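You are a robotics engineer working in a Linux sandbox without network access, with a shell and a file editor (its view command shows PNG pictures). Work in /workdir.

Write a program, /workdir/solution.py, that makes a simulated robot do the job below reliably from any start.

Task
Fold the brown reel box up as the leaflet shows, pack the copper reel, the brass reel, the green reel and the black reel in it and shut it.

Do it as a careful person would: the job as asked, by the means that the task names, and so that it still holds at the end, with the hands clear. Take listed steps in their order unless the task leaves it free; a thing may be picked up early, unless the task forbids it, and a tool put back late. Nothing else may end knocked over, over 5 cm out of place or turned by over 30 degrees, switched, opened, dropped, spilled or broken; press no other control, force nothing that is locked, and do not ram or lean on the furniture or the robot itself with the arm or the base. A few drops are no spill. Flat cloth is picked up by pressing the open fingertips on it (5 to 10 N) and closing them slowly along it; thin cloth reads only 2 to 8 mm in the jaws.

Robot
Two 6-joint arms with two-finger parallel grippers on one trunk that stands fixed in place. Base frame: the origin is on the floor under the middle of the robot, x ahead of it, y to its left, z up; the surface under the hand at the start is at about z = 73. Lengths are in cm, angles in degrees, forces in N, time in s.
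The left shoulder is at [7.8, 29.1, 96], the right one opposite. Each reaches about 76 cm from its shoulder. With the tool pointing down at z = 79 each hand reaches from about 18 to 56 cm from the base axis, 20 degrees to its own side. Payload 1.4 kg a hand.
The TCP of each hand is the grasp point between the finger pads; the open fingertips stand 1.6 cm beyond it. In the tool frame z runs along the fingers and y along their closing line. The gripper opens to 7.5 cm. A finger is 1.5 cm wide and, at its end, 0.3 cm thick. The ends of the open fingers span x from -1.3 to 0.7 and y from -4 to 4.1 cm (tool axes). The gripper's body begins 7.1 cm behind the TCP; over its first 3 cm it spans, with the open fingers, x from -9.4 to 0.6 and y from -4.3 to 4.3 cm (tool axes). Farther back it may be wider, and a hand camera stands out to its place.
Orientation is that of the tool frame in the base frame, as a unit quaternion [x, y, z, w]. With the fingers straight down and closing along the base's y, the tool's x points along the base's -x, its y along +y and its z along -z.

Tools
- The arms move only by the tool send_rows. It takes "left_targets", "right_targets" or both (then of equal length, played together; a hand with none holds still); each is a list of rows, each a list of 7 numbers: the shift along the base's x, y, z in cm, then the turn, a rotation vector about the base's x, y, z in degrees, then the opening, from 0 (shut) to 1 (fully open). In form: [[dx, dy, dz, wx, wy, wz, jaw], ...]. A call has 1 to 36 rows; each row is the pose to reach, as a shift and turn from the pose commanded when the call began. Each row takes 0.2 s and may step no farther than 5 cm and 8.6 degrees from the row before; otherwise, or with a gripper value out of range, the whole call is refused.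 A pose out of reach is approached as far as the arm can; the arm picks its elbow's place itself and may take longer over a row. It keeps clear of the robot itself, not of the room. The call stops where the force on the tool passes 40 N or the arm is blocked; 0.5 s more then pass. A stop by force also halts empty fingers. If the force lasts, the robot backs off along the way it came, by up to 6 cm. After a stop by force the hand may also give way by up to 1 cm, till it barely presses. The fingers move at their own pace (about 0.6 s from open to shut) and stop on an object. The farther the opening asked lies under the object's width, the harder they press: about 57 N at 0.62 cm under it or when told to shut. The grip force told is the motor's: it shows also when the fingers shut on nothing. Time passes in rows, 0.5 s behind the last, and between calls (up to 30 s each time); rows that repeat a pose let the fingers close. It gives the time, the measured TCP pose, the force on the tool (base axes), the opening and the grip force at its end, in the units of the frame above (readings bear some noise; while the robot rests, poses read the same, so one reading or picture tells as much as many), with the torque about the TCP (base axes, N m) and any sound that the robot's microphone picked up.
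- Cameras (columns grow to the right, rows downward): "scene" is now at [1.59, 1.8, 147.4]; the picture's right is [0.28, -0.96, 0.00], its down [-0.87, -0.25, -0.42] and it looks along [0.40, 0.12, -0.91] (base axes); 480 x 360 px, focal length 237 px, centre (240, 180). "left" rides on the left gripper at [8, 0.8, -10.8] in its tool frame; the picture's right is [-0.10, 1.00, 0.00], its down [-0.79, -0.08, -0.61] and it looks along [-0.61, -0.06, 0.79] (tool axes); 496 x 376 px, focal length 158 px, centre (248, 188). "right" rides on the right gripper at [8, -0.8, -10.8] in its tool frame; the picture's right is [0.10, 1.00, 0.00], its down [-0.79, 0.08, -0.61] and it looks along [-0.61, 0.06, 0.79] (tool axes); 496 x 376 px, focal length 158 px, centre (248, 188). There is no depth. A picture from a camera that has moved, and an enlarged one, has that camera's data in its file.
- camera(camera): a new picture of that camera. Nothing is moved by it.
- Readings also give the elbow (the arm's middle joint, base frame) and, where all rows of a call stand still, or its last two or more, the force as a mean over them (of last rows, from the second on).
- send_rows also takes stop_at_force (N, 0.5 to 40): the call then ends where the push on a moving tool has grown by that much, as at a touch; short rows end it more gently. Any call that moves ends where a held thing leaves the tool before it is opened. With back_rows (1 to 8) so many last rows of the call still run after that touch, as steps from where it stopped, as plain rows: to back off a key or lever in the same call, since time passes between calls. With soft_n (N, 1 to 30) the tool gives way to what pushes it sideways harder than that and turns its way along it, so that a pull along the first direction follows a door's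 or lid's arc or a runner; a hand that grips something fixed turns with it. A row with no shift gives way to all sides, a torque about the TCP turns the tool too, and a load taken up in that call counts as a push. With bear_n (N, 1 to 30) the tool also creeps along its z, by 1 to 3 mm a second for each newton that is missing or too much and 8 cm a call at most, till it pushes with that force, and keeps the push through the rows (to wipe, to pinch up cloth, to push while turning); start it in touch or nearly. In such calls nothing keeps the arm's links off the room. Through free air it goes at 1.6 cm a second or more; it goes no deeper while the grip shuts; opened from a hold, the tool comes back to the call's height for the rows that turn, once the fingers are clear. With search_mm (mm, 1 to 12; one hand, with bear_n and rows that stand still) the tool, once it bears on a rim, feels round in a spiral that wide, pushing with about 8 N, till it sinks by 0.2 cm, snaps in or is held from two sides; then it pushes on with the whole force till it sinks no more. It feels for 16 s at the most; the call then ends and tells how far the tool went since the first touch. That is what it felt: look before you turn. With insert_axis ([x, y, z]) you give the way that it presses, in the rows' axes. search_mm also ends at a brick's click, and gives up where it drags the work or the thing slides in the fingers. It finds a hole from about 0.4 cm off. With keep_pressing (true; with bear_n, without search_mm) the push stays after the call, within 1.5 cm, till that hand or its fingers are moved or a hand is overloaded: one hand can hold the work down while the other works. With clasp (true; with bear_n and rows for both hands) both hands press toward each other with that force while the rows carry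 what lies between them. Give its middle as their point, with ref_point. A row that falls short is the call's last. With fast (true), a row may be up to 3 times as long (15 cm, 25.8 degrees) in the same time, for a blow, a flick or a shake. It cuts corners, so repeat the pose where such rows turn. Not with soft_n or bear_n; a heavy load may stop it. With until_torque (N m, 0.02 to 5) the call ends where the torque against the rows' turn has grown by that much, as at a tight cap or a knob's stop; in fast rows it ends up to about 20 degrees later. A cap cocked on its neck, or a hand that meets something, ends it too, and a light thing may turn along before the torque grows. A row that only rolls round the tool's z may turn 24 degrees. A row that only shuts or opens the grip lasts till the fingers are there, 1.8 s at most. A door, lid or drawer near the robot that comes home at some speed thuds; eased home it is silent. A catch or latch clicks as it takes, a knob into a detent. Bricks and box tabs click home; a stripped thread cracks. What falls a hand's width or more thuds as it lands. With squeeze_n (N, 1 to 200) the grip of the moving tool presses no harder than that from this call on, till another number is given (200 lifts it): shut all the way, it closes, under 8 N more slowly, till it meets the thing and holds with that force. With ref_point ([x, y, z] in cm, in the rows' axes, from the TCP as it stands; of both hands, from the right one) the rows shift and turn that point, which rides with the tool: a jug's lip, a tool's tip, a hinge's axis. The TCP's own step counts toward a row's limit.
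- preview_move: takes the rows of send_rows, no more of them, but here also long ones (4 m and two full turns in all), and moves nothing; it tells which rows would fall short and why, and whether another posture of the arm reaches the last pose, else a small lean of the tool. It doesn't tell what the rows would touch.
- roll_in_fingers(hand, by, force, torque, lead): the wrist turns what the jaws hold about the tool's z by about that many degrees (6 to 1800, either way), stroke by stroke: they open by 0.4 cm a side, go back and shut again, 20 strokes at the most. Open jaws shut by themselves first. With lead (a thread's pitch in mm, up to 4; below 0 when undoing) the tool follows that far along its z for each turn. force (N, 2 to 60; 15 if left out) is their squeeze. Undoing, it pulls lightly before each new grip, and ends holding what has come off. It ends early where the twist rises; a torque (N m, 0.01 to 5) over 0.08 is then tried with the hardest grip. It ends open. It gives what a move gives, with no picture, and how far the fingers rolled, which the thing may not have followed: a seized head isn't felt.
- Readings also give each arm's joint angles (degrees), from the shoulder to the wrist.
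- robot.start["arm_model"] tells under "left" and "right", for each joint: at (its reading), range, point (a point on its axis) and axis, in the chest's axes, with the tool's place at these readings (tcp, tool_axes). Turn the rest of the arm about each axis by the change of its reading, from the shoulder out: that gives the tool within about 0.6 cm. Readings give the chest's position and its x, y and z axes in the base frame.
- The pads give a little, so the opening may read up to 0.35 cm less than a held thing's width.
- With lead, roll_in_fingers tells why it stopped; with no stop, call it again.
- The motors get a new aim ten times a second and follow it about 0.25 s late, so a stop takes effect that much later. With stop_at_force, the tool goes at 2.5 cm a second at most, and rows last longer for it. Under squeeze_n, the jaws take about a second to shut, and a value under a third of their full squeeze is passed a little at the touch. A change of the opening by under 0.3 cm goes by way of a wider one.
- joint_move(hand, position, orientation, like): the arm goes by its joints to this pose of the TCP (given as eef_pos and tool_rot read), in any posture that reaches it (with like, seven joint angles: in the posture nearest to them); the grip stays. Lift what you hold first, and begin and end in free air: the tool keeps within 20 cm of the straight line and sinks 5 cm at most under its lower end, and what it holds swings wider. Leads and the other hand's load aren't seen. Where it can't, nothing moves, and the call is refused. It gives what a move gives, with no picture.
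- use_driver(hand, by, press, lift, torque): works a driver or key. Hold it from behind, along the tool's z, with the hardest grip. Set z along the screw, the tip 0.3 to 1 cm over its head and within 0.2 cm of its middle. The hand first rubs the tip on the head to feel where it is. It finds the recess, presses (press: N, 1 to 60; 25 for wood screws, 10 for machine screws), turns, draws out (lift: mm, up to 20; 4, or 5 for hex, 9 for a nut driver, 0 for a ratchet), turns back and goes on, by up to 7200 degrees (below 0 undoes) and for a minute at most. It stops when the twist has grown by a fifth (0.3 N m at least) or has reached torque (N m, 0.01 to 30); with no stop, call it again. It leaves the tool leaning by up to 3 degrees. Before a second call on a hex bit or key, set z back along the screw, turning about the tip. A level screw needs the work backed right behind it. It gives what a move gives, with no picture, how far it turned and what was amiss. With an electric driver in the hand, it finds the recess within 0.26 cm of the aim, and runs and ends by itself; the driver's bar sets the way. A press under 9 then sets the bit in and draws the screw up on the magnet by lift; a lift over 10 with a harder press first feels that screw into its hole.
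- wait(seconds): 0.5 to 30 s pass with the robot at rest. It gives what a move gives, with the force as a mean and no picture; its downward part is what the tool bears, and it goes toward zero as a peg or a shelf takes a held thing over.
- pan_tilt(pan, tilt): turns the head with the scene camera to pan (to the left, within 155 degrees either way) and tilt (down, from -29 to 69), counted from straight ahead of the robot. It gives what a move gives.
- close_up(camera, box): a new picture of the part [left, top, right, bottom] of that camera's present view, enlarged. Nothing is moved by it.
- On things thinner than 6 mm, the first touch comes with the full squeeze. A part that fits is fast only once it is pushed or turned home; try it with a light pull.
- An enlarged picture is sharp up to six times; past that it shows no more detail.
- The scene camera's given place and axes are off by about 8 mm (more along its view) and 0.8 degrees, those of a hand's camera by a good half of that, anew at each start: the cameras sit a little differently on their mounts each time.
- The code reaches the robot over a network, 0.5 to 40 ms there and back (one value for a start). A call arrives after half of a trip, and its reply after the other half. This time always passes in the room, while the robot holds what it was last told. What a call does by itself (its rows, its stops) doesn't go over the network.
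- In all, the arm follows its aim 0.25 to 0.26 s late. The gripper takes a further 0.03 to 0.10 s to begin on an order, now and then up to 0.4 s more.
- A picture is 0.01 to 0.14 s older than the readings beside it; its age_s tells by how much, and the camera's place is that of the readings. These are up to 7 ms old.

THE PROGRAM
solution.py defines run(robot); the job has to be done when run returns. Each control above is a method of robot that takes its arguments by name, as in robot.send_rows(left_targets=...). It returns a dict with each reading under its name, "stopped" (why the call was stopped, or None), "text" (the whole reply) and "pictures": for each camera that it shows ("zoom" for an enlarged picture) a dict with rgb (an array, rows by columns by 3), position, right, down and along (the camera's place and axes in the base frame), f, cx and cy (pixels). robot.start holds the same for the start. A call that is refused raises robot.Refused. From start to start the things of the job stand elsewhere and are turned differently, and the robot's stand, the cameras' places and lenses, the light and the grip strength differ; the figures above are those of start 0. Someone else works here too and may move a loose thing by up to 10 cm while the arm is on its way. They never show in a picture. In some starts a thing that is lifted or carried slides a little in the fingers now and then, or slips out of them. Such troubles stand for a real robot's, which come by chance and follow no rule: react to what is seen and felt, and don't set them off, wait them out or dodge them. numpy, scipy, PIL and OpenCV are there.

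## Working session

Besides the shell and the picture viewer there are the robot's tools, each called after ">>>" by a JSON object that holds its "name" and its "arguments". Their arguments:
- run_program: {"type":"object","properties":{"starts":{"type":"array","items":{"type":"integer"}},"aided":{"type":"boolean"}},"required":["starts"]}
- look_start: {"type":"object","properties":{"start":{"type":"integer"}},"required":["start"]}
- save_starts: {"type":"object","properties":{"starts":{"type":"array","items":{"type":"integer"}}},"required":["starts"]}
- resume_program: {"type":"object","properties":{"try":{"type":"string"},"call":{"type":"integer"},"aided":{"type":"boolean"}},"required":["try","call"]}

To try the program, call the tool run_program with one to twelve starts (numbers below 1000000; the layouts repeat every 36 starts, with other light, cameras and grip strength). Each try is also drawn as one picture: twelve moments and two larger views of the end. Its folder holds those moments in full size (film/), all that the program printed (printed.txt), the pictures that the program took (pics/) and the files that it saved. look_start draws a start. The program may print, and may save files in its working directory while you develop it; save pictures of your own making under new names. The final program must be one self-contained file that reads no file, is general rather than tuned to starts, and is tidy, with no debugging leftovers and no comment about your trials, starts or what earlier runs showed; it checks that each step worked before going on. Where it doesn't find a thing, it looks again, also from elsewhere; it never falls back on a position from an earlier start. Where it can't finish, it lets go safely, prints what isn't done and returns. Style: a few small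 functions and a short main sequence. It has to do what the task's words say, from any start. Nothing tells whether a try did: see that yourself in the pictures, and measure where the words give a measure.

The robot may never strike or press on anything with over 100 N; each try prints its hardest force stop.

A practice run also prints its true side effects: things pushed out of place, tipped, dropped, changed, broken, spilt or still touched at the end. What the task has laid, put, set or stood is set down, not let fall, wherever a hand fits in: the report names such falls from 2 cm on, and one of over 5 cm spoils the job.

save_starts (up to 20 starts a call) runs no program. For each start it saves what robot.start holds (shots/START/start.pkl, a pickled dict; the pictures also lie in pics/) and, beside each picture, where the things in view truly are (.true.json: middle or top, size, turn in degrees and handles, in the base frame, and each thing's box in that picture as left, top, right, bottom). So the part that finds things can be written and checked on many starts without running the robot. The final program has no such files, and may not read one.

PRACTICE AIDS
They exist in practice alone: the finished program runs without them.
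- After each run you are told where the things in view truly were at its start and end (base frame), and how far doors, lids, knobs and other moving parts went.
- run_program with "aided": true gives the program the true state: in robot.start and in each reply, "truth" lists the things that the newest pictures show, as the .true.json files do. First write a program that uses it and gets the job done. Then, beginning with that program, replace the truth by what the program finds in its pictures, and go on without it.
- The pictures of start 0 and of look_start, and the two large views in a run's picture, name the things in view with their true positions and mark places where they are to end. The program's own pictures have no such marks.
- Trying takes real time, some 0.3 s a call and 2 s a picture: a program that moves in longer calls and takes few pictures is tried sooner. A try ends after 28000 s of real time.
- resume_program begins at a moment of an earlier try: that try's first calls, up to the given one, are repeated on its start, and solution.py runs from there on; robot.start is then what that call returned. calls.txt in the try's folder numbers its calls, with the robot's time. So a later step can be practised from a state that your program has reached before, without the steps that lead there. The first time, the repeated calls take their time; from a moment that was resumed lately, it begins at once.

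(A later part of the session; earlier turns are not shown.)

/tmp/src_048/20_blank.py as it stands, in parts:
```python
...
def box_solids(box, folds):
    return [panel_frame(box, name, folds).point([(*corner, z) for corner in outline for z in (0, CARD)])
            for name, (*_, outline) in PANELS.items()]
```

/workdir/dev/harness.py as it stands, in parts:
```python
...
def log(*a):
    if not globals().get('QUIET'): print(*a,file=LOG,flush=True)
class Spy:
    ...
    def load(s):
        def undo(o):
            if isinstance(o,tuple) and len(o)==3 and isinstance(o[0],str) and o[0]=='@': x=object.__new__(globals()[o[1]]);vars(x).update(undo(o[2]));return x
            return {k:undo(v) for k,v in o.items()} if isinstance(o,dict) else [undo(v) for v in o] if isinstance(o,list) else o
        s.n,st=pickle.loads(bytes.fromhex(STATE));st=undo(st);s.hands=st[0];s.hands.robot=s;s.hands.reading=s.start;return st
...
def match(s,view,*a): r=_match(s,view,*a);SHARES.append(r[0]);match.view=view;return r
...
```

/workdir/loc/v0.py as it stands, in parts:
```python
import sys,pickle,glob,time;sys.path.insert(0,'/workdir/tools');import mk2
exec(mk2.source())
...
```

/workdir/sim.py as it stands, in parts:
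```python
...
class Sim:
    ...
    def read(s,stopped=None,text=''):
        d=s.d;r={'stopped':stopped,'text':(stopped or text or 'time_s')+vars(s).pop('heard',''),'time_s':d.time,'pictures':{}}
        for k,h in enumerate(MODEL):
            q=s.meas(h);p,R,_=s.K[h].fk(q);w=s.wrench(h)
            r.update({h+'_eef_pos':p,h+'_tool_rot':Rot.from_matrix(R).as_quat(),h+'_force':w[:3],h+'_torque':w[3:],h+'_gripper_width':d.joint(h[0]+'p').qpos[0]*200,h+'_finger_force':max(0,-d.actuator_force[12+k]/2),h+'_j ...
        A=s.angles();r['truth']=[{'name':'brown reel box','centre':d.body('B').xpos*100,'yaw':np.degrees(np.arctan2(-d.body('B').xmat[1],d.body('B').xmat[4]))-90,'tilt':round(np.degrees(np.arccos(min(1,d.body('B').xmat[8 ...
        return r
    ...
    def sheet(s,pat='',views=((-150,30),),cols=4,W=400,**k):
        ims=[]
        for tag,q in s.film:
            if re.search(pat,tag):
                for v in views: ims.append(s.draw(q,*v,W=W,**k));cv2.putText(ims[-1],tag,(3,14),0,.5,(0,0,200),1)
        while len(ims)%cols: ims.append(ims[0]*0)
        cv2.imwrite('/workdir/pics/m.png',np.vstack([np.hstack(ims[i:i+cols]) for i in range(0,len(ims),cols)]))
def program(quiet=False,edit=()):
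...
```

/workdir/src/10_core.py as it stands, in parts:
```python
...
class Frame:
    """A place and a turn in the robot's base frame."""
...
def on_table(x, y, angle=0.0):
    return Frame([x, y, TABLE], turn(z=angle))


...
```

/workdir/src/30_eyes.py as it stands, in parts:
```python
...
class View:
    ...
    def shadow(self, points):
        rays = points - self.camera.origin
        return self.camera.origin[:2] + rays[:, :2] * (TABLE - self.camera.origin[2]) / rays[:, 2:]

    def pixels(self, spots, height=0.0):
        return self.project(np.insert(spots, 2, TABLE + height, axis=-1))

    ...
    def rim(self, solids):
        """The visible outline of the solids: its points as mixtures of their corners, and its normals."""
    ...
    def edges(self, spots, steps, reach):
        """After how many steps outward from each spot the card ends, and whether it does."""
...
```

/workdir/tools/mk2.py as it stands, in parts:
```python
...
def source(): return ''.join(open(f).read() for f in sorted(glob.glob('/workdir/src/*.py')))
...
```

View /workdir/runs/051_start56/film.png

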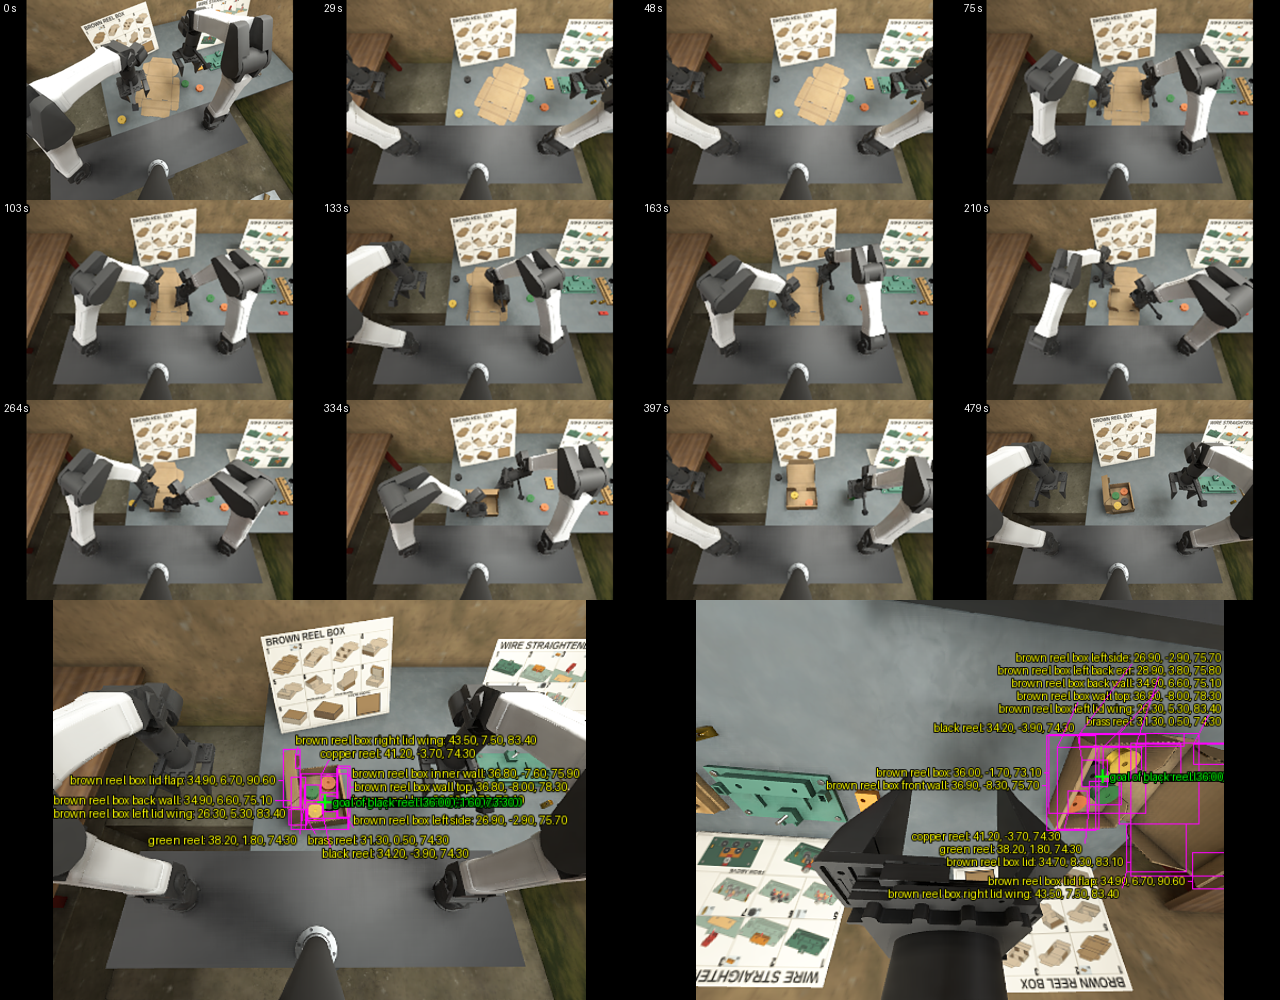

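```bash
cd /workdir && for d in runs/048_start0 runs/049_start9 runs/051_start{48,65,52,70}; do echo == $d; tail -16 $d/log.txt | grep -v "^==" | cut -c1-150; done
```

```text
== runs/048_start0
#234 turn_box t=455 box(36.0,-1.5,0.1;97/0) WT=80 IW=100 |l e-0.6,0.3,-0.4 F5 w0.86/57 !!ik left [49, 66, 51, 64, 90, 57] 0.6 
#235 turn_box t=456 BW=39 |l e0.1,0.3,-0.4 F2 w3.48 !!ik left [49, 63, 43, 75, 90, 57] 0.6 
   see shut_lid [0.97] err -0.1,0.1,-0.2 BW=37/39 LID=7/5
#238 lower_lid t=460 |l F2 w7.35 !!ik left [10, -4, 119, 53, 57, -69] 0.6 
#239 lower_lid t=464 |l F1 w7.35 |r F3 w0.02 !!ik left [-2, 7, 136, 32, 42, -83] 0.6 
#240 lower_lid t=468 BW=90 LID=57 |l e-0.0,-0.5,0.1 F4 w7.35 !!ik left [35, 21, 127, -4, 56, -37] 0.6 
#241 tuck_flap t=471 LB=90 LID=62 FL=48 |r e-0.2,-0.4,-0.4 F3 w4.97 !!ik right [34, 36, 88, 54, 86, 27] 0.3 
#242 tuck_flap t=473 |l F1 w7.35 !!ik left [26, 26, 137, -14, 52, -46] 0.6 
#243 tuck_flap t=476 BW=84 LID=67 FL=95 |l F3 w7.35 |r F4 w3.55 !!ik left [26, 26, 137, -14, 52, -46] 0.6 
#244 tuck_flap t=478 BW=86 LID=81 FL=94 |r F5 w3.55 !!ik right [21, 36, 108, 25, 52, 18] 0.3 
#245 tuck_flap t=481 BW=88 LID=95 FL=83 |l F1 w7.35 |r e-0.2,-0.1,-0.5 F6 w4.67 !!ik left [26, 26, 137, -14, 52, -46] 0.6 
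#246 tuck_flap(w) t=487 
#247 withdraw t=492 |l F1 w7.35 |r F2 w7.50 !!ik right [0, 1, 116, 63, 90, 0] 0.3 
#248 shut_lid(w) t=494 
   see shut_lid [0.8  0.5  0.33] err -0.2,0.1,-0.3 BW=88/88 LID=90/95 FL=90/83
== runs/049_start9
#224 turn_box t=446 box(36.2,-1.4,0.0;97/0) WT=81 IW=100 |l F1 w0.90/58 
#225 turn_box t=448 |l e0.2,0.4,-0.2 F3 w3.45 
   see shut_lid [0.99] err 0.1,0.0,0.7 BW=36/38
#228 lower_lid t=452 |l F1 w7.36 
#229 lower_lid t=456 |l F2 w7.36 |r F2 w0.00 
#230 lower_lid t=460 BW=90 LID=56 RW=87 |l e0.2,-0.4,0.3 F3 w7.36 
#231 tuck_flap t=463 LB=90 LID=62 FL=50 |r e-0.2,-0.4,-0.5 F2 w5.00 
#232 tuck_flap t=465 |l F2 w7.36 
#233 tuck_flap t=468 BW=84 LID=68 FL=93 |l F2 w7.36 |r F4 w3.53 
#234 tuck_flap t=470 BW=86 LID=81 |r e-0.3,-0.0,-0.6 F3 w3.45 
#235 tuck_flap t=472 RB=92 LB=92 BW=90 LID=93 FL=87 |l F3 w7.36 |r F8 w4.72 
#236 tuck_flap(w) t=479 
#237 withdraw t=484 RB=90 LB=90 BW=88 FL=84 |l F2 w7.36 |r F2 w7.28 
#238 shut_lid(w) t=486 
   see shut_lid [0.58 0.49 0.29 0.87 0.77 0.36] err 0.1,0.0,0.4 BW=86/88 LID=94/94 FL=90/84
== runs/051_start48
#301 turn_box t=568 box(36.1,-1.2,0.1;97/0) IW=102 |l e-0.7,0.3,-0.1 F5 w0.87/53 
#302 turn_box t=569 WT=78 BW=38 |l e0.1,0.3,-0.4 F5 w3.47 
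   see shut_lid [0.96] err 0.1,-0.1,0.1 BW=36/38
#305 lower_lid t=574 |l F2 w7.41 
#306 lower_lid t=578 |l F1 w7.41 |r F1 w0.01 
#307 lower_lid t=582 BW=90 LID=56 |l e0.1,-0.5,0.3 F4 w7.41 
#308 tuck_flap t=585 LID=60 FL=52 |r F3 w4.96 
#309 tuck_flap t=587 |l F2 w7.41 
#310 tuck_flap t=589 BW=84 LID=67 FL=94 |l F3 w7.41 |r F4 w3.51/1 
#311 tuck_flap t=591 BW=86 LID=80 |r e-0.3,-0.0,-0.4 F4 w3.53/2 
#312 tuck_flap t=594 BW=89 LID=94 FL=86 |l F1 w7.41 |r e-0.1,-0.0,-0.5 F6 w4.69 
#313 tuck_flap(w) t=600 
#314 withdraw t=605 BW=88 LID=95 FL=84 |l F1 w7.41 |r F3 w7.47 
#315 shut_lid(w) t=608 
   see shut_lid [0.82 0.64 0.34] err 0.1,-0.0,0.1 BW=88/88 LID=90/95 FL=90/84
== runs/051_start65
#242 turn_box t=457 box(35.9,-1.7,0.0;97/0) |l F3 w0.87/60 
#243 turn_box t=459 |l e0.2,0.2,-0.5 F3 w3.50 
   see shut_lid [0.91] err 0.1,0.1,0.6 BW=38/40 FL=11/48
#246 lower_lid t=463 |l F2 w7.36 
#247 lower_lid t=467 |l F2 w7.36 |r F3 w0.01 
#248 lower_lid t=471 BW=90 LID=56 |l e0.0,-0.5,0.1 F3 w7.36 
#249 tuck_flap t=474 RB=90 LID=61 |r F3 w5.00 
#250 tuck_flap t=476 |l F1 w7.36 
#251 tuck_flap t=479 BW=84 LID=67 FL=95 |l F3 w7.36 |r F4 w3.55 
#252 tuck_flap t=481 BW=86 LID=80 FL=97 |r F4 w3.52/2 
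#253 tuck_flap t=484 box(36.0,-2.5,0.0;98/0) RB=93 LB=92 BW=90 LID=93 FL=87 |l F1 w7.36 |r e-0.2,0.5,-0.3 F7 w4.72 
#254 tuck_flap(w) t=490 
#255 withdraw t=495 BW=88 FL=85 |l F1 w7.36 |r F3 w7.50 
#256 shut_lid(w) t=498 
   see shut_lid [0.8  0.46 0.31] err 0.1,0.0,0.1 BW=87/88 LID=90/93 FL=90/85
== runs/051_start52
#233 turn_box t=456 box(35.7,-1.7,0.0;97/0) |l e-0.5,0.1,-0.0 F2 w0.87/59 
#234 turn_box t=458 |l F2 w3.46 
   see shut_lid [0.97] err 0.0,0.1,0.2 BW=40/41
#237 lower_lid t=462 |l F1 w7.37 
#238 lower_lid t=466 |l F1 w7.37 |r F3 w0.00 
#239 lower_lid t=470 BW=90 LID=56 |l e-0.0,-0.5,0.1 F3 w7.37 
#240 tuck_flap t=473 LID=61 |r e0.1,-0.4,-0.3 F3 w4.94 
#241 tuck_flap t=475 |l F2 w7.37 
#242 tuck_flap t=478 BW=84 LID=67 FL=97 |l F3 w7.37 |r F3 w3.51 
#243 tuck_flap t=480 BW=86 LID=78 FL=98 |r F4 w3.56/2 
#244 tuck_flap t=482 box(35.7,-2.0,0.0;97/0) RB=92 BW=90 LID=93 FL=87 |l F1 w7.37 |r e-0.1,0.2,-0.4 F7 w4.71 
#245 tuck_flap(w) t=489 
#246 withdraw t=494 LW=94 |l F1 w7.37 |r F2 w7.48 
#247 shut_lid(w) t=496 
   see shut_lid [0.7  0.82 0.29] err 0.0,0.1,0.4 BW=91/89 LID=86/93 FL=72/86
== runs/051_start70
#253 turn_box t=485 box(36.0,-1.5,0.1;98/0) |l e-0.4,0.1,-0.2 F5 w0.84/59 
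#254 turn_box t=487 |l e0.5,0.1,-0.1 F7 w3.45 
   see shut_lid [0.99] err 0.1,0.0,-0.1 BW=39/39
#257 lower_lid t=491 |l F3 w7.43 
#258 lower_lid t=496 |l F1 w7.43 |r F2 w0.00 
#259 lower_lid t=499 BW=90 LID=57 FL=48 |l e0.1,-0.4,0.1 F4 w7.42 
#260 tuck_flap t=502 LID=61 FL=50 |r F2 w4.97 
#261 tuck_flap t=504 |l F1 w7.43 
#262 tuck_flap t=507 BW=84 LID=68 FL=93 |l F2 w7.43 |r F4 w3.46 
#263 tuck_flap t=509 BW=86 LID=79 |r F3 w3.48/2 
#264 tuck_flap t=512 RB=92 LB=90 BW=89 LID=94 FL=86 |l F3 w7.43 |r e-0.2,-0.1,-0.4 F6 w4.73 
#265 tuck_flap(w) t=518 
#266 withdraw t=523 |l F2 w7.43 |r F2 w7.39 
#267 shut_lid(w) t=525 
   see shut_lid [0.79 0.48 0.3 ] err 0.1,0.0,-0.2 BW=88/88 LID=90/94 FL=90/85
```

```bash
cd /workdir && for d in runs/048_start0 runs/049_start9 runs/051_start{48,56,65,52,70,41}; do echo == $d; sed -n '/^== 7 /,/^== 11 /p' $d/log.txt | grep "^==\|see " | sed 's/LS=.*BW/BW/; s/err [^ ]*//; s/ *see //; s/(call [0-9]*)//; s/FW=90//; s/WT=.. IW=[0-9]*//' | tr '\n' '|' | tr -s ' '; echo; done; sed -n '/^== 7 /,/^== 11 /p' runs/051_start52/log.txt | cut -c1-140
```

```text
== runs/048_start0
== 7 BW=43 LID=17 LW=1 FL=48|hold_front [0.91] BW=8/43 LID=8/17 FL=52/48|fold_wing [0.99 0.99 0.8 ] BW=10/14 LID=13/0 FL=48/48 LW=92/167|== 8 BW=14 LID=0 LW=167 FL=48|hold_front [0.97] BW=4/13 LID=20/0 FL=47/48|hold_front [0.98] BW=2/13 LID=23/0 FL=46/48|fold_wing [0.96 0.77 0.77] BW=3/14 LID=21/0 FL=46/47 RW=94/172|== 9 BW=14 LID=0 LW=92 FL=47 RW=172|hold_front [0.96] BW=4/14 LID=19/0 FL=46/47|raise_back [1. 1.] BW=34/14 LID=13/5 FL=49/46|hold_front [0.87] BW=32/40 LID=15/5 FL=50/46|== 10 BW=40 LID=5 LW=92 FL=46 RW=94|pack_reel [0.89] BW=35/40 LID=11/5 FL=51/46|== 11 BW=40 LID=5 LW=92 FL=46 RW=94|
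== runs/049_start9
== 7 BW=42 LID=6 LW=1 FL=49|hold_front [0.94] BW=13/42 FL=52/49|fold_wing [0.99 0.99 0.81] BW=13/14 FL=52/49 LW=91/169|== 8 BW=14 LID=0 LW=169 FL=49|hold_front [0.92] BW=13/14 FL=52/49|hold_front [0.94] BW=12/14 FL=54/49|fold_wing [0.97 0.97 0.8 ] BW=13/14 FL=55/48 RW=88/157|== 9 BW=14 LID=0 LW=91 FL=48 RW=157|hold_front [0.97] BW=13/14 FL=55/48|raise_back [0.99 1. ] BW=38/14 FL=53/47|hold_front [0.99] BW=38/40 FL=54/47|== 10 BW=39 LID=4 LW=91 FL=47 RW=85|pack_reel [0.96] BW=37/39 FL=54/47|== 11 BW=38 LID=4 LW=91 FL=47 RW=85|
== runs/051_start48
== 7 BW=17 LID=1 |hold_front [0.99] BW=17/17|raise_back [0.84 0.84] BW=37/42|== 8 BW=42 LID=6 LW=1 FL=49|hold_front [0.9] BW=15/42 FL=52/49|fold_wing [0.99 0.99 0.8 ] BW=14/14 FL=52/49 LW=91/168|== 9 BW=14 LID=0 LW=168 FL=49|hold_front [0.98] BW=13/14 FL=53/49|hold_front [0.98] BW=12/13 FL=54/49|hold_front [0.93] BW=12/13 FL=53/48|hold_front [0.97] BW=12/13 FL=53/48|fold_wing [0.98 0.98 0.8 ] BW=13/14 FL=55/48 RW=89/160|== 10 BW=14 LID=0 LW=91 FL=48 RW=160|hold_front [0.99] BW=13/14 FL=55/48|raise_back [0.94 0.94] BW=37/14 FL=51/46|hold_front [0.22 0.99] BW=36/39 FL=54/46|== 11 BW=38 LID=4 LW=91 FL=46 RW=87|
== runs/051_start56
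== 7 BW=16 LID=2 |hold_front [0.97] BW=16/16|raise_back [0.86 0.86] BW=36/42|== 8 BW=42 LID=6 LW=1 FL=49|hold_front [0.92] BW=7/42 FL=54/49|fold_wing [0.97 0.97 0.79] BW=13/14 FL=54/48 LW=89/166|== 9 BW=14 LID=0 LW=166 FL=48|hold_front [0.92] BW=11/14 FL=54/48|hold_front [0.94] BW=11/13 FL=54/48|fold_wing [0.97 0.97 0.78] BW=11/14 FL=55/48 RW=95/172|== 10 BW=14 LID=0 LW=166 FL=48 RW=172|hold_front [0.98] BW=11/14 FL=55/48|raise_back [0.98 0.98] BW=40/14 FL=55/48|hold_front [0.9] BW=38/42 FL=58/48|== 11 BW=41 LID=4 LW=90 FL=48 RW=94|
== runs/051_start65
== 7 BW=17 LID=1 |hold_front [0.88] BW=18/17|raise_back [0.73 0.73] BW=36/42|== 8 BW=42 LID=5 LW=1 FL=49|hold_front [0.96] BW=6/42 FL=53/49|fold_wing [0.99 0.99 0.8 ] BW=14/14 FL=55/48 LW=92/171|== 9 BW=14 LID=0 LW=171 FL=48|hold_front [0.9] BW=11/13 FL=57/48|hold_front [0.95] BW=12/13 FL=56/48|fold_wing [0.98 0.98 0.79] BW=11/14 FL=57/48 RW=94/170|== 10 BW=14 LID=0 LW=171 FL=48 RW=170|hold_front [0.98] BW=12/14 FL=57/48|raise_back [0.97 0.97] BW=39/14 FL=56/48|hold_front [0.71] BW=39/41 FL=56/48|== 11 BW=40 LID=3 LW=171 FL=48 RW=92|
== runs/051_start52
== 7 BW=18 LID=0 LW=2|hold_front [1.] BW=17/18|raise_back [0.86 0.86] BW=35/42|== 8 BW=42 LID=8 LW=1 FL=50|hold_front [0.91] BW=10/42 FL=55/49|fold_wing [0.98 0.98 0.8 ] BW=13/14 FL=54/49 LW=95/172|== 9 BW=14 LID=0 LW=172 FL=49|hold_front [0.95] BW=13/14 FL=54/49|hold_front [0.96] BW=13/13 FL=55/49|fold_wing [0.99 0.99 0.8 ] BW=12/14 FL=55/49 RW=93/168|== 10 BW=14 LID=0 LW=172 FL=49 RW=168|hold_front [0.99] BW=12/14 FL=55/49|raise_back [0.99 0.99] BW=42/14 FL=54/49|hold_front [0.98] BW=40/42 FL=58/49|== 11 BW=41 LID=5 LW=95 FL=49 RW=91|
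== runs/051_start70
== 7 BW=18 LID=0 |hold_front [1.] BW=19/18|raise_back [0.89 0.89] BW=36/42|== 8 BW=42 LID=9 LW=1 FL=49|hold_front [0.88] BW=10/42 FL=54/49|hold_front [0.89] BW=9/9 FL=54/49|hold_front [0.89] BW=10/10 FL=53/49|fold_wing [0.99 0.99 0.8 ] BW=14/15 FL=53/49 LW=91/166|== 9 BW=15 LID=0 LW=166 FL=49|hold_front [0.95] BW=14/15 FL=53/49|hold_front [0.97] BW=14/14 FL=53/49|fold_wing [0.97 0.97 0.8 ] BW=13/14 FL=55/48 RW=89/162|== 10 BW=14 LID=0 LW=90 FL=48 RW=162|hold_front [0.98] BW=13/14 FL=55/48|raise_back [0.99 0.99] BW=39/14 FL=53/48|hold_front [1.] BW=39/40 FL=53/48|== 11 BW=40 LID=4 LW=90 FL=48 RW=87|
== runs/051_start41
== 7 BW=18 LID=0 LW=2|hold_front [1.] BW=18/18|raise_back [0.89 0.88] BW=35/42|== 8 BW=42 LID=6 LW=1 FL=49|hold_front [0.92] BW=7/42 FL=55/49|hold_front [0.88] BW=7/9 FL=55/49|hold_front [0.91] BW=7/9 FL=55/49|hold_front [0.88] BW=7/9 FL=55/49|hold_front [0.91] BW=7/9 FL=55/49|
== 7 (call 129) LS=90 LF=90 LB=88 RS=90 RF=90 RB=88 FW=90 BW=18 LID=0 WT=81 IW=99 LW=2
#130 hold_front t=261 box(31.7,-2.8,0.1;-1/0) |r e0.4,0.1,0.2 F2 w0.86/59 
   see hold_front [1.] err 0.0,-0.1,-0.3 BW=17/18
#132 raise_back t=267 box(30.8,-2.4,0.1;1/0) LID=17 LW=10 |l e1.3,0.3,-0.2 F8 w0.01 
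#133 raise_back(w) t=269 
#134 raise_back t=271 BW=42 LW=2 |l F3 w0.01 
   see raise_back [0.86 0.86] err -0.1,0.0,0.3 BW=35/42
#136 grip_panel t=276 LID=8 FL=44 |l e0.6,-0.5,0.5 F5 w0.19/58 
#137 fold_flap t=279 FL=50 |l F4 w4.98 
== 8 (call 137) LS=90 LF=90 LB=90 RS=90 RF=90 RB=89 FW=90 BW=42 LID=8 WT=81 IW=100 LW=1 FL=50
#138 hold_front t=280 box(31.2,-2.2,0.0;-1/0) |r F5 w0.86/59 
   see hold_front [0.91] err -0.0,-0.1,0.7 BW=10/42 FL=55/49
#140 grip_panel t=284 LID=3 LW=38 |l e1.0,0.3,0.7 F3 w0.21/59 
#141 fold_wing t=287 BW=1 LID=-1 LW=122 |l e1.1,-0.2,0.4 F6 w0.21/59 
#142 fold_wing t=289 LW=172 |l F12 w3.03 
#143 fold_wing(w) t=291 
#144 fold_wing t=294 BW=14 |l F1 w7.43 
   see fold_wing [0.98 0.98 0.8 ] err 0.0,-0.1,0.5 BW=13/14 FL=54/49 LW=95/172
== 9 (call 145) LS=90 LF=90 LB=89 RS=90 RF=90 RB=89 FW=90 BW=14 LID=0 WT=81 IW=100 LW=172 FL=49
#146 withdraw t=297 |r F1 w2.87 
#148 withdraw t=302 |l F1 w7.43 |r F3 w7.44 
   see hold_front [0.95] err -0.0,0.0,0.3 BW=13/14 FL=54/49
#150 hold_front t=307 |l F3 w0.85/59 
#151 hold_front t=308 |l F5 w0.85/59 
   see hold_front [0.96] err -0.0,0.1,-0.3 BW=13/13 FL=55/49
#153 grip_panel t=311 LID=2 RW=38 |r F2 w0.22/59 
#154 fold_wing t=315 BW=4 LID=-5 RW=123 |r e0.3,0.3,0.5 F5 w0.22/59 
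#155 fold_wing t=317 box(31.1,-2.1,0.1;1/0) BW=-0 LID=0 RW=168 |r e-0.2,-0.5,0.1 F15 w2.91 
#156 fold_wing(w) t=318 
#157 fold_wing t=322 box(31.4,-1.8,0.1;3/0) BW=14 |r F1 w7.37 
   see fold_wing [0.99 0.99 0.8 ] err 0.0,0.1,-0.4 BW=12/14 FL=55/49 RW=93/168
== 10 (call 158) LS=90 LF=90 LB=89 RS=90 RF=90 RB=89 FW=90 BW=14 LID=0 WT=80 IW=100 LW=172 FL=49 RW=168
#159 hold_front t=323 box(31.0,-1.5,0.1;1/0) |l F1 w0.86/59 
   see hold_front [0.99] err 0.1,0.1,-0.1 BW=12/14 FL=55/49
#161 raise_back t=329 LID=17 RW=91 |r e-0.5,-0.1,-0.3 F5 w0.00 
#162 raise_back(w) t=331 
#163 raise_back t=333 LID=5 |r F3 w0.00 
   see raise_back [0.99 0.99] err 0.0,0.1,-0.3 BW=42/14 FL=54/49
#165 stand_lid t=335 BW=42 |r F1 w7.51 
#166 hold_front t=336 box(35.6,-1.2,0.0;0/0) |l e-0.4,0.4,-0.4 F4 w0.85/59 
   see hold_front [0.98] err 0.1,0.1,-0.5 BW=40/42 FL=58/49
#168 withdraw t=338 WT=79 |l F2 w2.84 
#170 withdraw t=344 LW=95 |l F2 w7.52 |r F2 w7.51 
== 11 (call 170) LS=90 LF=90 LB=89 RS=90 RF=90 RB=89 FW=90 BW=41 LID=5 WT=79 IW=100 LW=95 FL=49 RW=91
```

```bash
cd /workdir && cat loc/v9.py | head -40; cat mc.py | head -30
```

```text
import sys
exec(open('/workdir/loc/v0.py').read().replace('exec(mk2.source())','exec(mk2.source().replace("share > 0.75","share > 0.3").replace("> 0.07","> "+sys.argv[1]))'))
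D,H,E=load(16);E.box=D['box'];ims=[];L=[];_fit=View.fit
def fit(*a): r=_fit(*a);L.append('%.2f'%r[2]);return r
View.fit=fit
for c,p in [('scene',D['survey'])]+D['shots'][::2]:
    v=E.view(c,p);z=sight(E,c,p);ims.append(draw(v,box_solids(v.camera@z[2].inverse(),{})))
print(L);sheet(ims,3,440,L)
"""Monte-Carlo over the stand-in: trial(g,seed) -> short string; variants = source edits"""
import sys,os;os.environ['OMP_NUM_THREADS']=os.environ['OPENBLAS_NUM_THREADS']='1';sys.path.insert(0,'/workdir')
from sim import *
import multiprocessing as mp
def noisy(g,spy,S,sd=.15):
    b=spy.box();return g['Frame'](b.origin+np.r_[S.rng.normal(0,sd,2),0],b.axes@g['turn'](z=S.rng.normal(0,.5)))
def place(seed,x=33): r=np.random.default_rng(seed+999);return (x+r.normal(0,.3),r.uniform(-3,4),r.normal(0,2))
def _one(a):
    trial,edit,seed=a;g=program(True,edit);bad=[];g['log']=lambda *t:bad.append(' '.join(map(str,t)))
    try: r=trial(g,seed)
    except g['Missed'] as e: r='giveup '+str(e)[:20]
    t=' '.join(bad);gap=min([(9,'')]+[(float(a),b) for a,b in re.findall(r'GAP(-?[\d.]+),(\S+)',t)])
    return r+('!stop' if 'stopped' in t else '')+('!ik' if '!!ik' in t else '')+('!cam' if re.search('_(cam|stalk|body|motor|m5)[:=]',t) else '')+(f'!{gap[1]}{gap[0]:.1f}' if gap[0]<1.1 else '')
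def mc(trial,variants=((),),n=10):
    with mp.Pool(2) as p:
        for v in variants: print([b for a,b in v],' '.join(p.map(_one,[(trial,v,s) for s in range(n)])),flush=True)
```

```bash
cd /workdir && cat > loc/looks.py <<'E'
# library for replaying saved locate views: looks(run_glob) -> list ; redo(d) -> (E, shares) ; draw ; sheet
import sys,glob,pickle;sys.path.insert(0,'/workdir/tools');import mk2
exec(mk2.source());np.set_printoptions(precision=2,suppress=True,linewidth=200)
def looks(pat):
    for r in sorted(glob.glob('/workdir/runs/'+pat+'/looks.pkl')):
        f=open(r,'rb')
        while True:
            try: d=pickle.load(f)
            except EOFError: break
            v=object.__new__(View);vars(v).update(d['view']);v.rgb=v.rgb.astype('f4');v.camera=Frame(*v.camera);d['view']=v;d['run']=r.split('/')[-2]
            E=object.__new__(Eyes);E.box=Frame(*d['box']);E.folds=dict(d['folds']);E.look=lambda *a,v=v:v;d['E']=E
            b=d['T']['brown reel box'];d['true']=on_table(*b['centre'][:2],b['yaw']+90);yield d
def draw(v,solids,k=2,crop=True):
    im=cv2.resize(v.rgb.clip(0,255).astype('u1'),None,fx=k,fy=k);mix,n=v.rim(solids);sp=mix@v.shadow(np.vstack(solids))
    sc=np.linalg.norm(v.pixels(sp+.1*n)-v.pixels(sp),axis=1)[:,None]*10;e,f=v.edges(sp,n/sc,3)
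    for p,a,b in zip(v.pixels(sp),e,f): cv2.circle(im,tuple((p*k).astype(int).tolist()),2,(0,255,0) if b and abs(a)<1.5 else (255,255,0) if b else (255,0,0),-1)
    return im
def sheet(ims,cols,w,L=()):
    ims=[cv2.resize(i,(w,w*3//4),interpolation=cv2.INTER_AREA) for i in ims]
    for i,l in zip(ims,L): cv2.putText(i,l,(4,14),0,.45,(255,255,0),1)
    ims+=[ims[0]*0]*(-len(ims)%cols);cv2.imwrite('/workdir/pics/m.png',np.vstack([np.hstack(ims[i:i+cols]) for i in range(0,len(ims),cols)])[...,::-1])
E
cat > /tmp/a.py <<'E'
exec(open('/workdir/loc/looks.py').read())
ims=[];L=[]
def add(d):
    E=d['E'];M=[E.match(d['view'],d['true'],g) for g in d['G'] or [{}]];s,b,f=max(M,key=lambda m:m[0]);ims.append(draw(d['view'],box_solids(b,f)));L.append(f"{d['run']} {d['tag']} {s:.2f}")
D=list(looks('051_start65'));add([d for d in D if d['tag']=='hold_front'][0]);add([d for d in D if d['tag']=='raise_back'][0]);add(D[-1])
add(list(looks('051_start56'))[-1]);add(list(looks('051_start52'))[-1]);add([d for d in looks('051_start48') if d['tag']=='place_box'][-1])
sheet(ims,3,520,L)
E
python3 /tmp/a.py
```

```text
(no output)
```

View /workdir/pics/m.png

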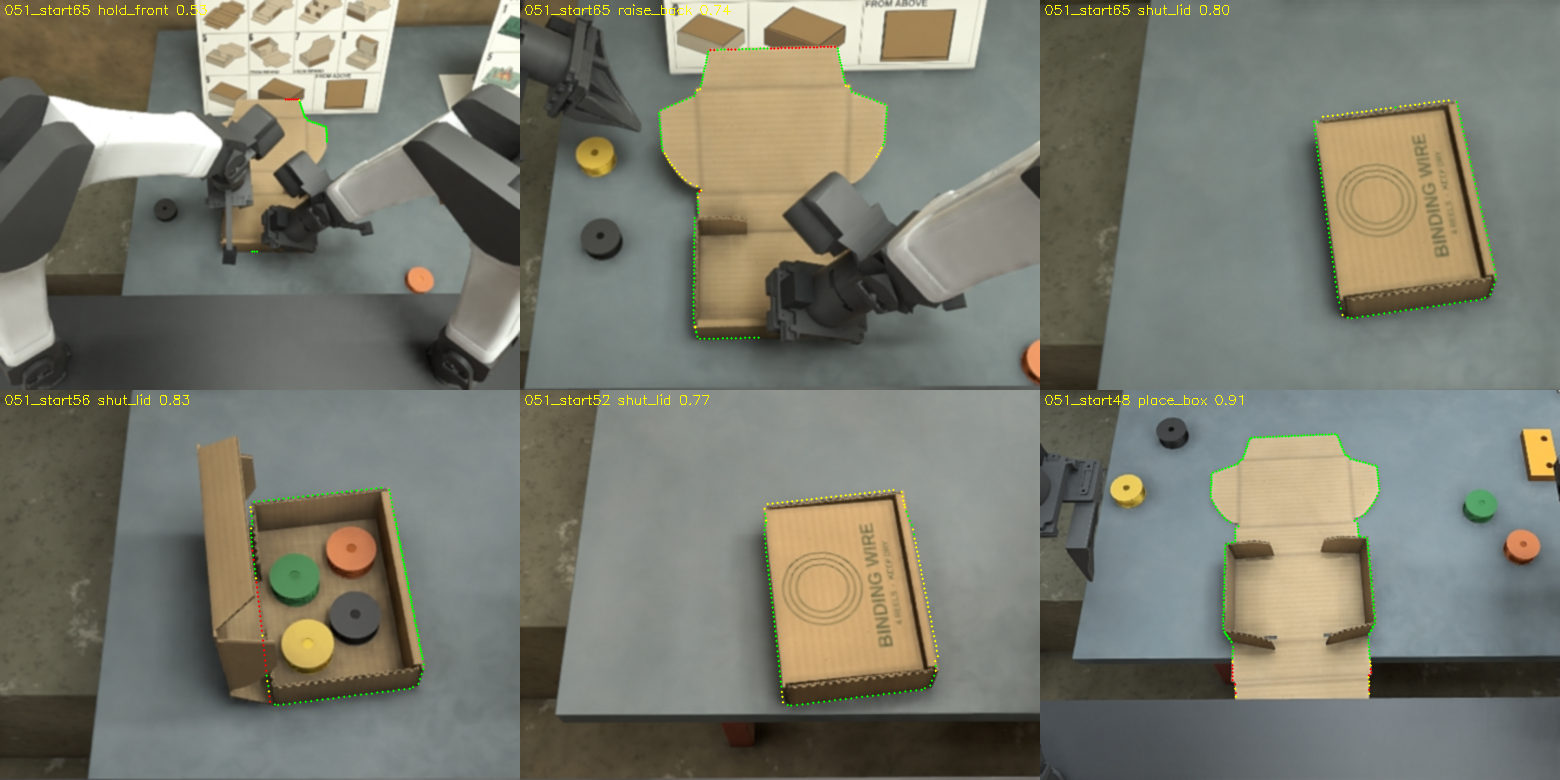

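```bash
cd /workdir && cat > tools/moved.py <<'E'
import glob,re,sys,numpy as np
for d in sorted(glob.glob('/workdir/runs/%s/log.txt'%sys.argv[1])):
    P={};picks=0;out=[]
    for l in open(d):
        picks+='put_reel' in l
        if l.startswith('   reels'):
            N={n:np.array([float(x),float(y)]) for n,x,y in re.findall(r'(\w\w)\((\S+?),(\S+?),',l)}
            ch=[f'{n}{(N[n]-P[n]).round(1)}' for n in N if n in P and np.linalg.norm(N[n]-P[n])>.6]
            if len(ch)>picks//2: out.append(f'{ch} puts={picks//2}')
            P.update(N);picks=0
    print(d.split('/')[-2],out)
E
python3 tools/moved.py '0[45][0189]_*'; grep -m1 "reels" runs/051_*/log.txt | cut -c1-170; grep -h "pick_reel\|put_reel\|pack_reel \|set_aside" runs/051_*/log.txt | grep -o "w[0-9.]*/[0-9]*" | sort | uniq -c | sort -k2 | tr '\n' ' '; sed -n '/^== 1 /,/start_side/p' runs/051_start48/log.txt | cut -c1-150 | grep -v "pick_reel\|put_reel\|withdraw"
```

```text
040_start0 []
041_start0 []
048_start0 []
049_start12 []
049_start20 ["['bl[ 1.9 -2.2]'] puts=0"]
049_start29 ["['bl[0.  0.7]'] puts=0"]
049_start9 []
050_start12 []
050_start20 []
050_start29 []
050_start33 []
051_start41 []
051_start48 []
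051_start52 ["['bl[ 2.1 -3.4]'] puts=0"]
051_start56 ["['bl[ 1.4 -1.6]'] puts=0"]
051_start65 ["['br[ 0.9 -0.3]', 'bl[-0.3 -0.6]'] puts=0"]
051_start70 ["['bl[ 0.2 -0.7]'] puts=0"]
runs/051_start41/log.txt:   reels co(39.0,-39.4,0.0):1.9 br(40.5,11.3,0.0):1.3 gr(55.1,-35.7,0.0):1.6 bl(65.2,13.7,0.0):1.4
runs/051_start48/log.txt:   reels co(41.2,-28.1,0.0):0.9 br(37.8,29.2,0.0):0.3 gr(43.7,-15.9,0.0):0.7 bl(53.9,24.6,0.0):0.5
runs/051_start52/log.txt:   reels co(37.8,-29.7,0.0):0.6 br(57.4,14.5,0.0):1.1 gr(60.3,-34.7,0.0):1.2 bl(48.1,15.8,0.0):0.8
runs/051_start56/log.txt:   reels co(30.2,-41.1,0.0):0.8 br(26.6,11.9,0.0):1.0 gr(36.5,-33.5,0.0):0.9 bl(51.1,7.6,0.0):1.1
runs/051_start65/log.txt:   reels co(21.6,-33.0,0.0):1.4 br(51.9,12.5,0.0):0.5 gr(42.2,-32.8,0.0):1.3 bl(43.2,13.9,0.0):0.3
runs/051_start70/log.txt:   reels co(40.7,-28.9,0.0):1.1 br(64.2,22.7,0.0):2.0 gr(50.9,-22.4,0.0):1.3 bl(32.7,19.8,0.0):1.5
      3 w4.64/58       3 w4.66/56       1 w4.66/57      11 w4.66/58       3 w4.67/52       3 w4.67/56       4 w4.67/58       5 w4.67/59       3 w4.68/52       1 w4.68/55       2 w4.68/56       4 w4.68/58       4 w4.68/59       1 w4.68/60       2 w4.69/52       3 w4.69/56       7 w4.69/58       7 w4.69/59       1 w4.69/60       9 w4.70/52       1 w4.70/57       5 w4.70/58       3 w4.71/56       3 w4.71/58       1 w4.72/53       2 w4.73/52       1 w4.73/53       1 w4.74/56       2 w4.74/57 == 1 (call 23) 
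   see place_box [0.9] err 0.1,-0.2,0.3
   reels co(41.2,-28.1,0.0):0.1 br(37.8,29.2,0.0):0.2 gr(43.7,-15.9,0.0):0.1 bl(53.9,24.6,0.0):0.2
#30 set_aside t=39 |l e-0.5,-0.1,-0.4 F4 w4.67/52 
   reels co(41.2,-28.1,0.0):0.1 br(51.3,30.6,0.0):0.2 gr(43.7,-15.9,0.0):0.1 bl(53.9,24.6,0.0):0.2
   see place_box [0.91] err 0.1,-0.2,0.3
   reels co(41.2,-28.1,0.0):0.1 br(51.3,30.6,0.0):0.2 gr(43.7,-15.9,0.0):0.1 bl(53.9,24.6,0.0):0.2
#42 set_aside t=57 |r e-0.5,-0.2,-0.5 F3 w4.73/52 
   reels co(41.2,-28.1,0.0):0.1 br(51.3,30.6,0.0):0.2 gr(48.3,-22.9,0.0):0.1 bl(53.9,24.6,0.0):0.2
   see place_box [0.91] err 0.1,-0.2,0.3
   reels co(41.2,-28.1,0.0):0.1 br(51.3,30.6,0.0):0.2 gr(48.3,-22.9,0.0):0.1 bl(53.9,24.6,0.0):0.2
#54 set_aside t=75 |l e-0.4,-0.1,-0.5 F5 w4.69/52 
   reels co(41.2,-28.1,0.0):0.1 br(51.3,30.6,0.0):0.2 gr(48.3,-22.9,0.0):0.1 bl(62.4,25.1,0.0):0.4
   see place_box [0.91] err 0.1,-0.2,0.3
#61 slide_box t=90 box(40.8,1.1,0.0;119/0) |l F10 w0.02 |r F9 w0.00 
#62 slide_box t=91 |l e-0.2,-0.5,0.1 F8 w0.02 |r e-0.8,-0.0,-0.0 F7 w0.00 
#63 slide_box t=92 |l e-0.1,-0.7,0.2 F8 w0.02 |r e-1.4,-0.1,-0.1 F9 w0.00 
#64 slide_box t=94 |l F2 w0.02 |r e-0.1,0.4,0.1 F2 w0.00 
   see place_box [0.13 0.73] err 0.0,-0.2,0.3
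#67 slide_box t=100 box(39.6,-1.1,0.1;93/0) |l F10 w0.02 |r F9 w0.00 
#68 slide_box t=100 |l e-0.5,0.2,0.1 F13 w0.02 |r F12 w0.00 
#69 slide_box t=101 |l e-0.7,0.3,0.1 F13 w0.02 |r F10 w0.00 
#70 slide_box t=103 |l F1 w0.02 |r F1 w0.00 
   see place_box [0.51 1.  ] err 0.0,-0.3,-0.1
#73 slide_box t=108 box(38.9,-1.1,0.1;72/0) |l e-0.6,0.3,0.1 F11 w0.02 |r F8 w0.00 
#74 slide_box t=109 |l e-1.2,0.6,0.0 F15 w0.02 |r F8 w0.00 
#75 slide_box t=110 |l e-1.8,0.9,-0.0 F14 w0.02 |r e0.0,0.4,-0.0 F9 w0.00 
#76 slide_box t=111 |l F1 w0.02 |r F3 w0.00 
   see place_box [0.13 0.84] err -0.0,-0.2,-0.3
#79 slide_box t=117 box(36.7,0.3,0.1;43/0) |l e-0.6,0.3,0.1 F12 w0.02 |r F9 w0.00 
#80 slide_box t=118 |l e-1.1,0.5,0.1 F13 w0.02 |r F9 w0.00 
#81 slide_box t=119 |l e-1.7,0.8,0.0 F15 w0.02 |r e0.0,0.4,0.0 F8 w0.00 
#82 slide_box t=120 |l F1 w0.02 |r e0.0,0.4,0.2 F2 w0.00 
   see place_box [0.14 0.26] err 2.2,-1.6,28.7
!!! MISSED fold the left side up the box is not to be seen as it should be
   see place_box [0.12 0.87] err -0.0,-0.2,-0.1
#91 slide_box t=135 box(35.0,2.7,0.0;11/0) |l F11 w0.01 |r F9 w0.00 
#92 slide_box t=136 |l e-0.2,0.5,0.1 F11 w0.01 |r e-0.4,0.2,0.0 F7 w0.00 
#93 slide_box t=137 |l e-0.3,0.6,0.1 F13 w0.01 |r e-0.6,0.3,0.0 F5 w0.00 
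#94 slide_box t=138 |l F1 w0.01 |r F1 w0.00 
   see place_box [0.17 0.76] err -0.1,-0.1,-0.1
#97 slide_box t=142 box(34.2,3.7,0.0;5/0) |l e-0.5,0.2,0.0 F14 w0.01 |r F11 w0.00 
#98 slide_box t=143 |l e-0.9,0.4,-0.0 F12 w0.01 |r F10 w0.00 
#99 slide_box t=144 |l e-1.3,0.7,0.0 F12 w0.01 |r e-0.4,-0.2,-0.0 F9 w0.00 
#100 slide_box t=145 |l F2 w0.01 |r F2 w0.00 
   see place_box [0.74] err -0.1,-0.2,0.3
#102 start_side t=149 box(34.2,4.1,0.0;4/0) |l F21 w6.28/12 |r F1 w7.46 
```

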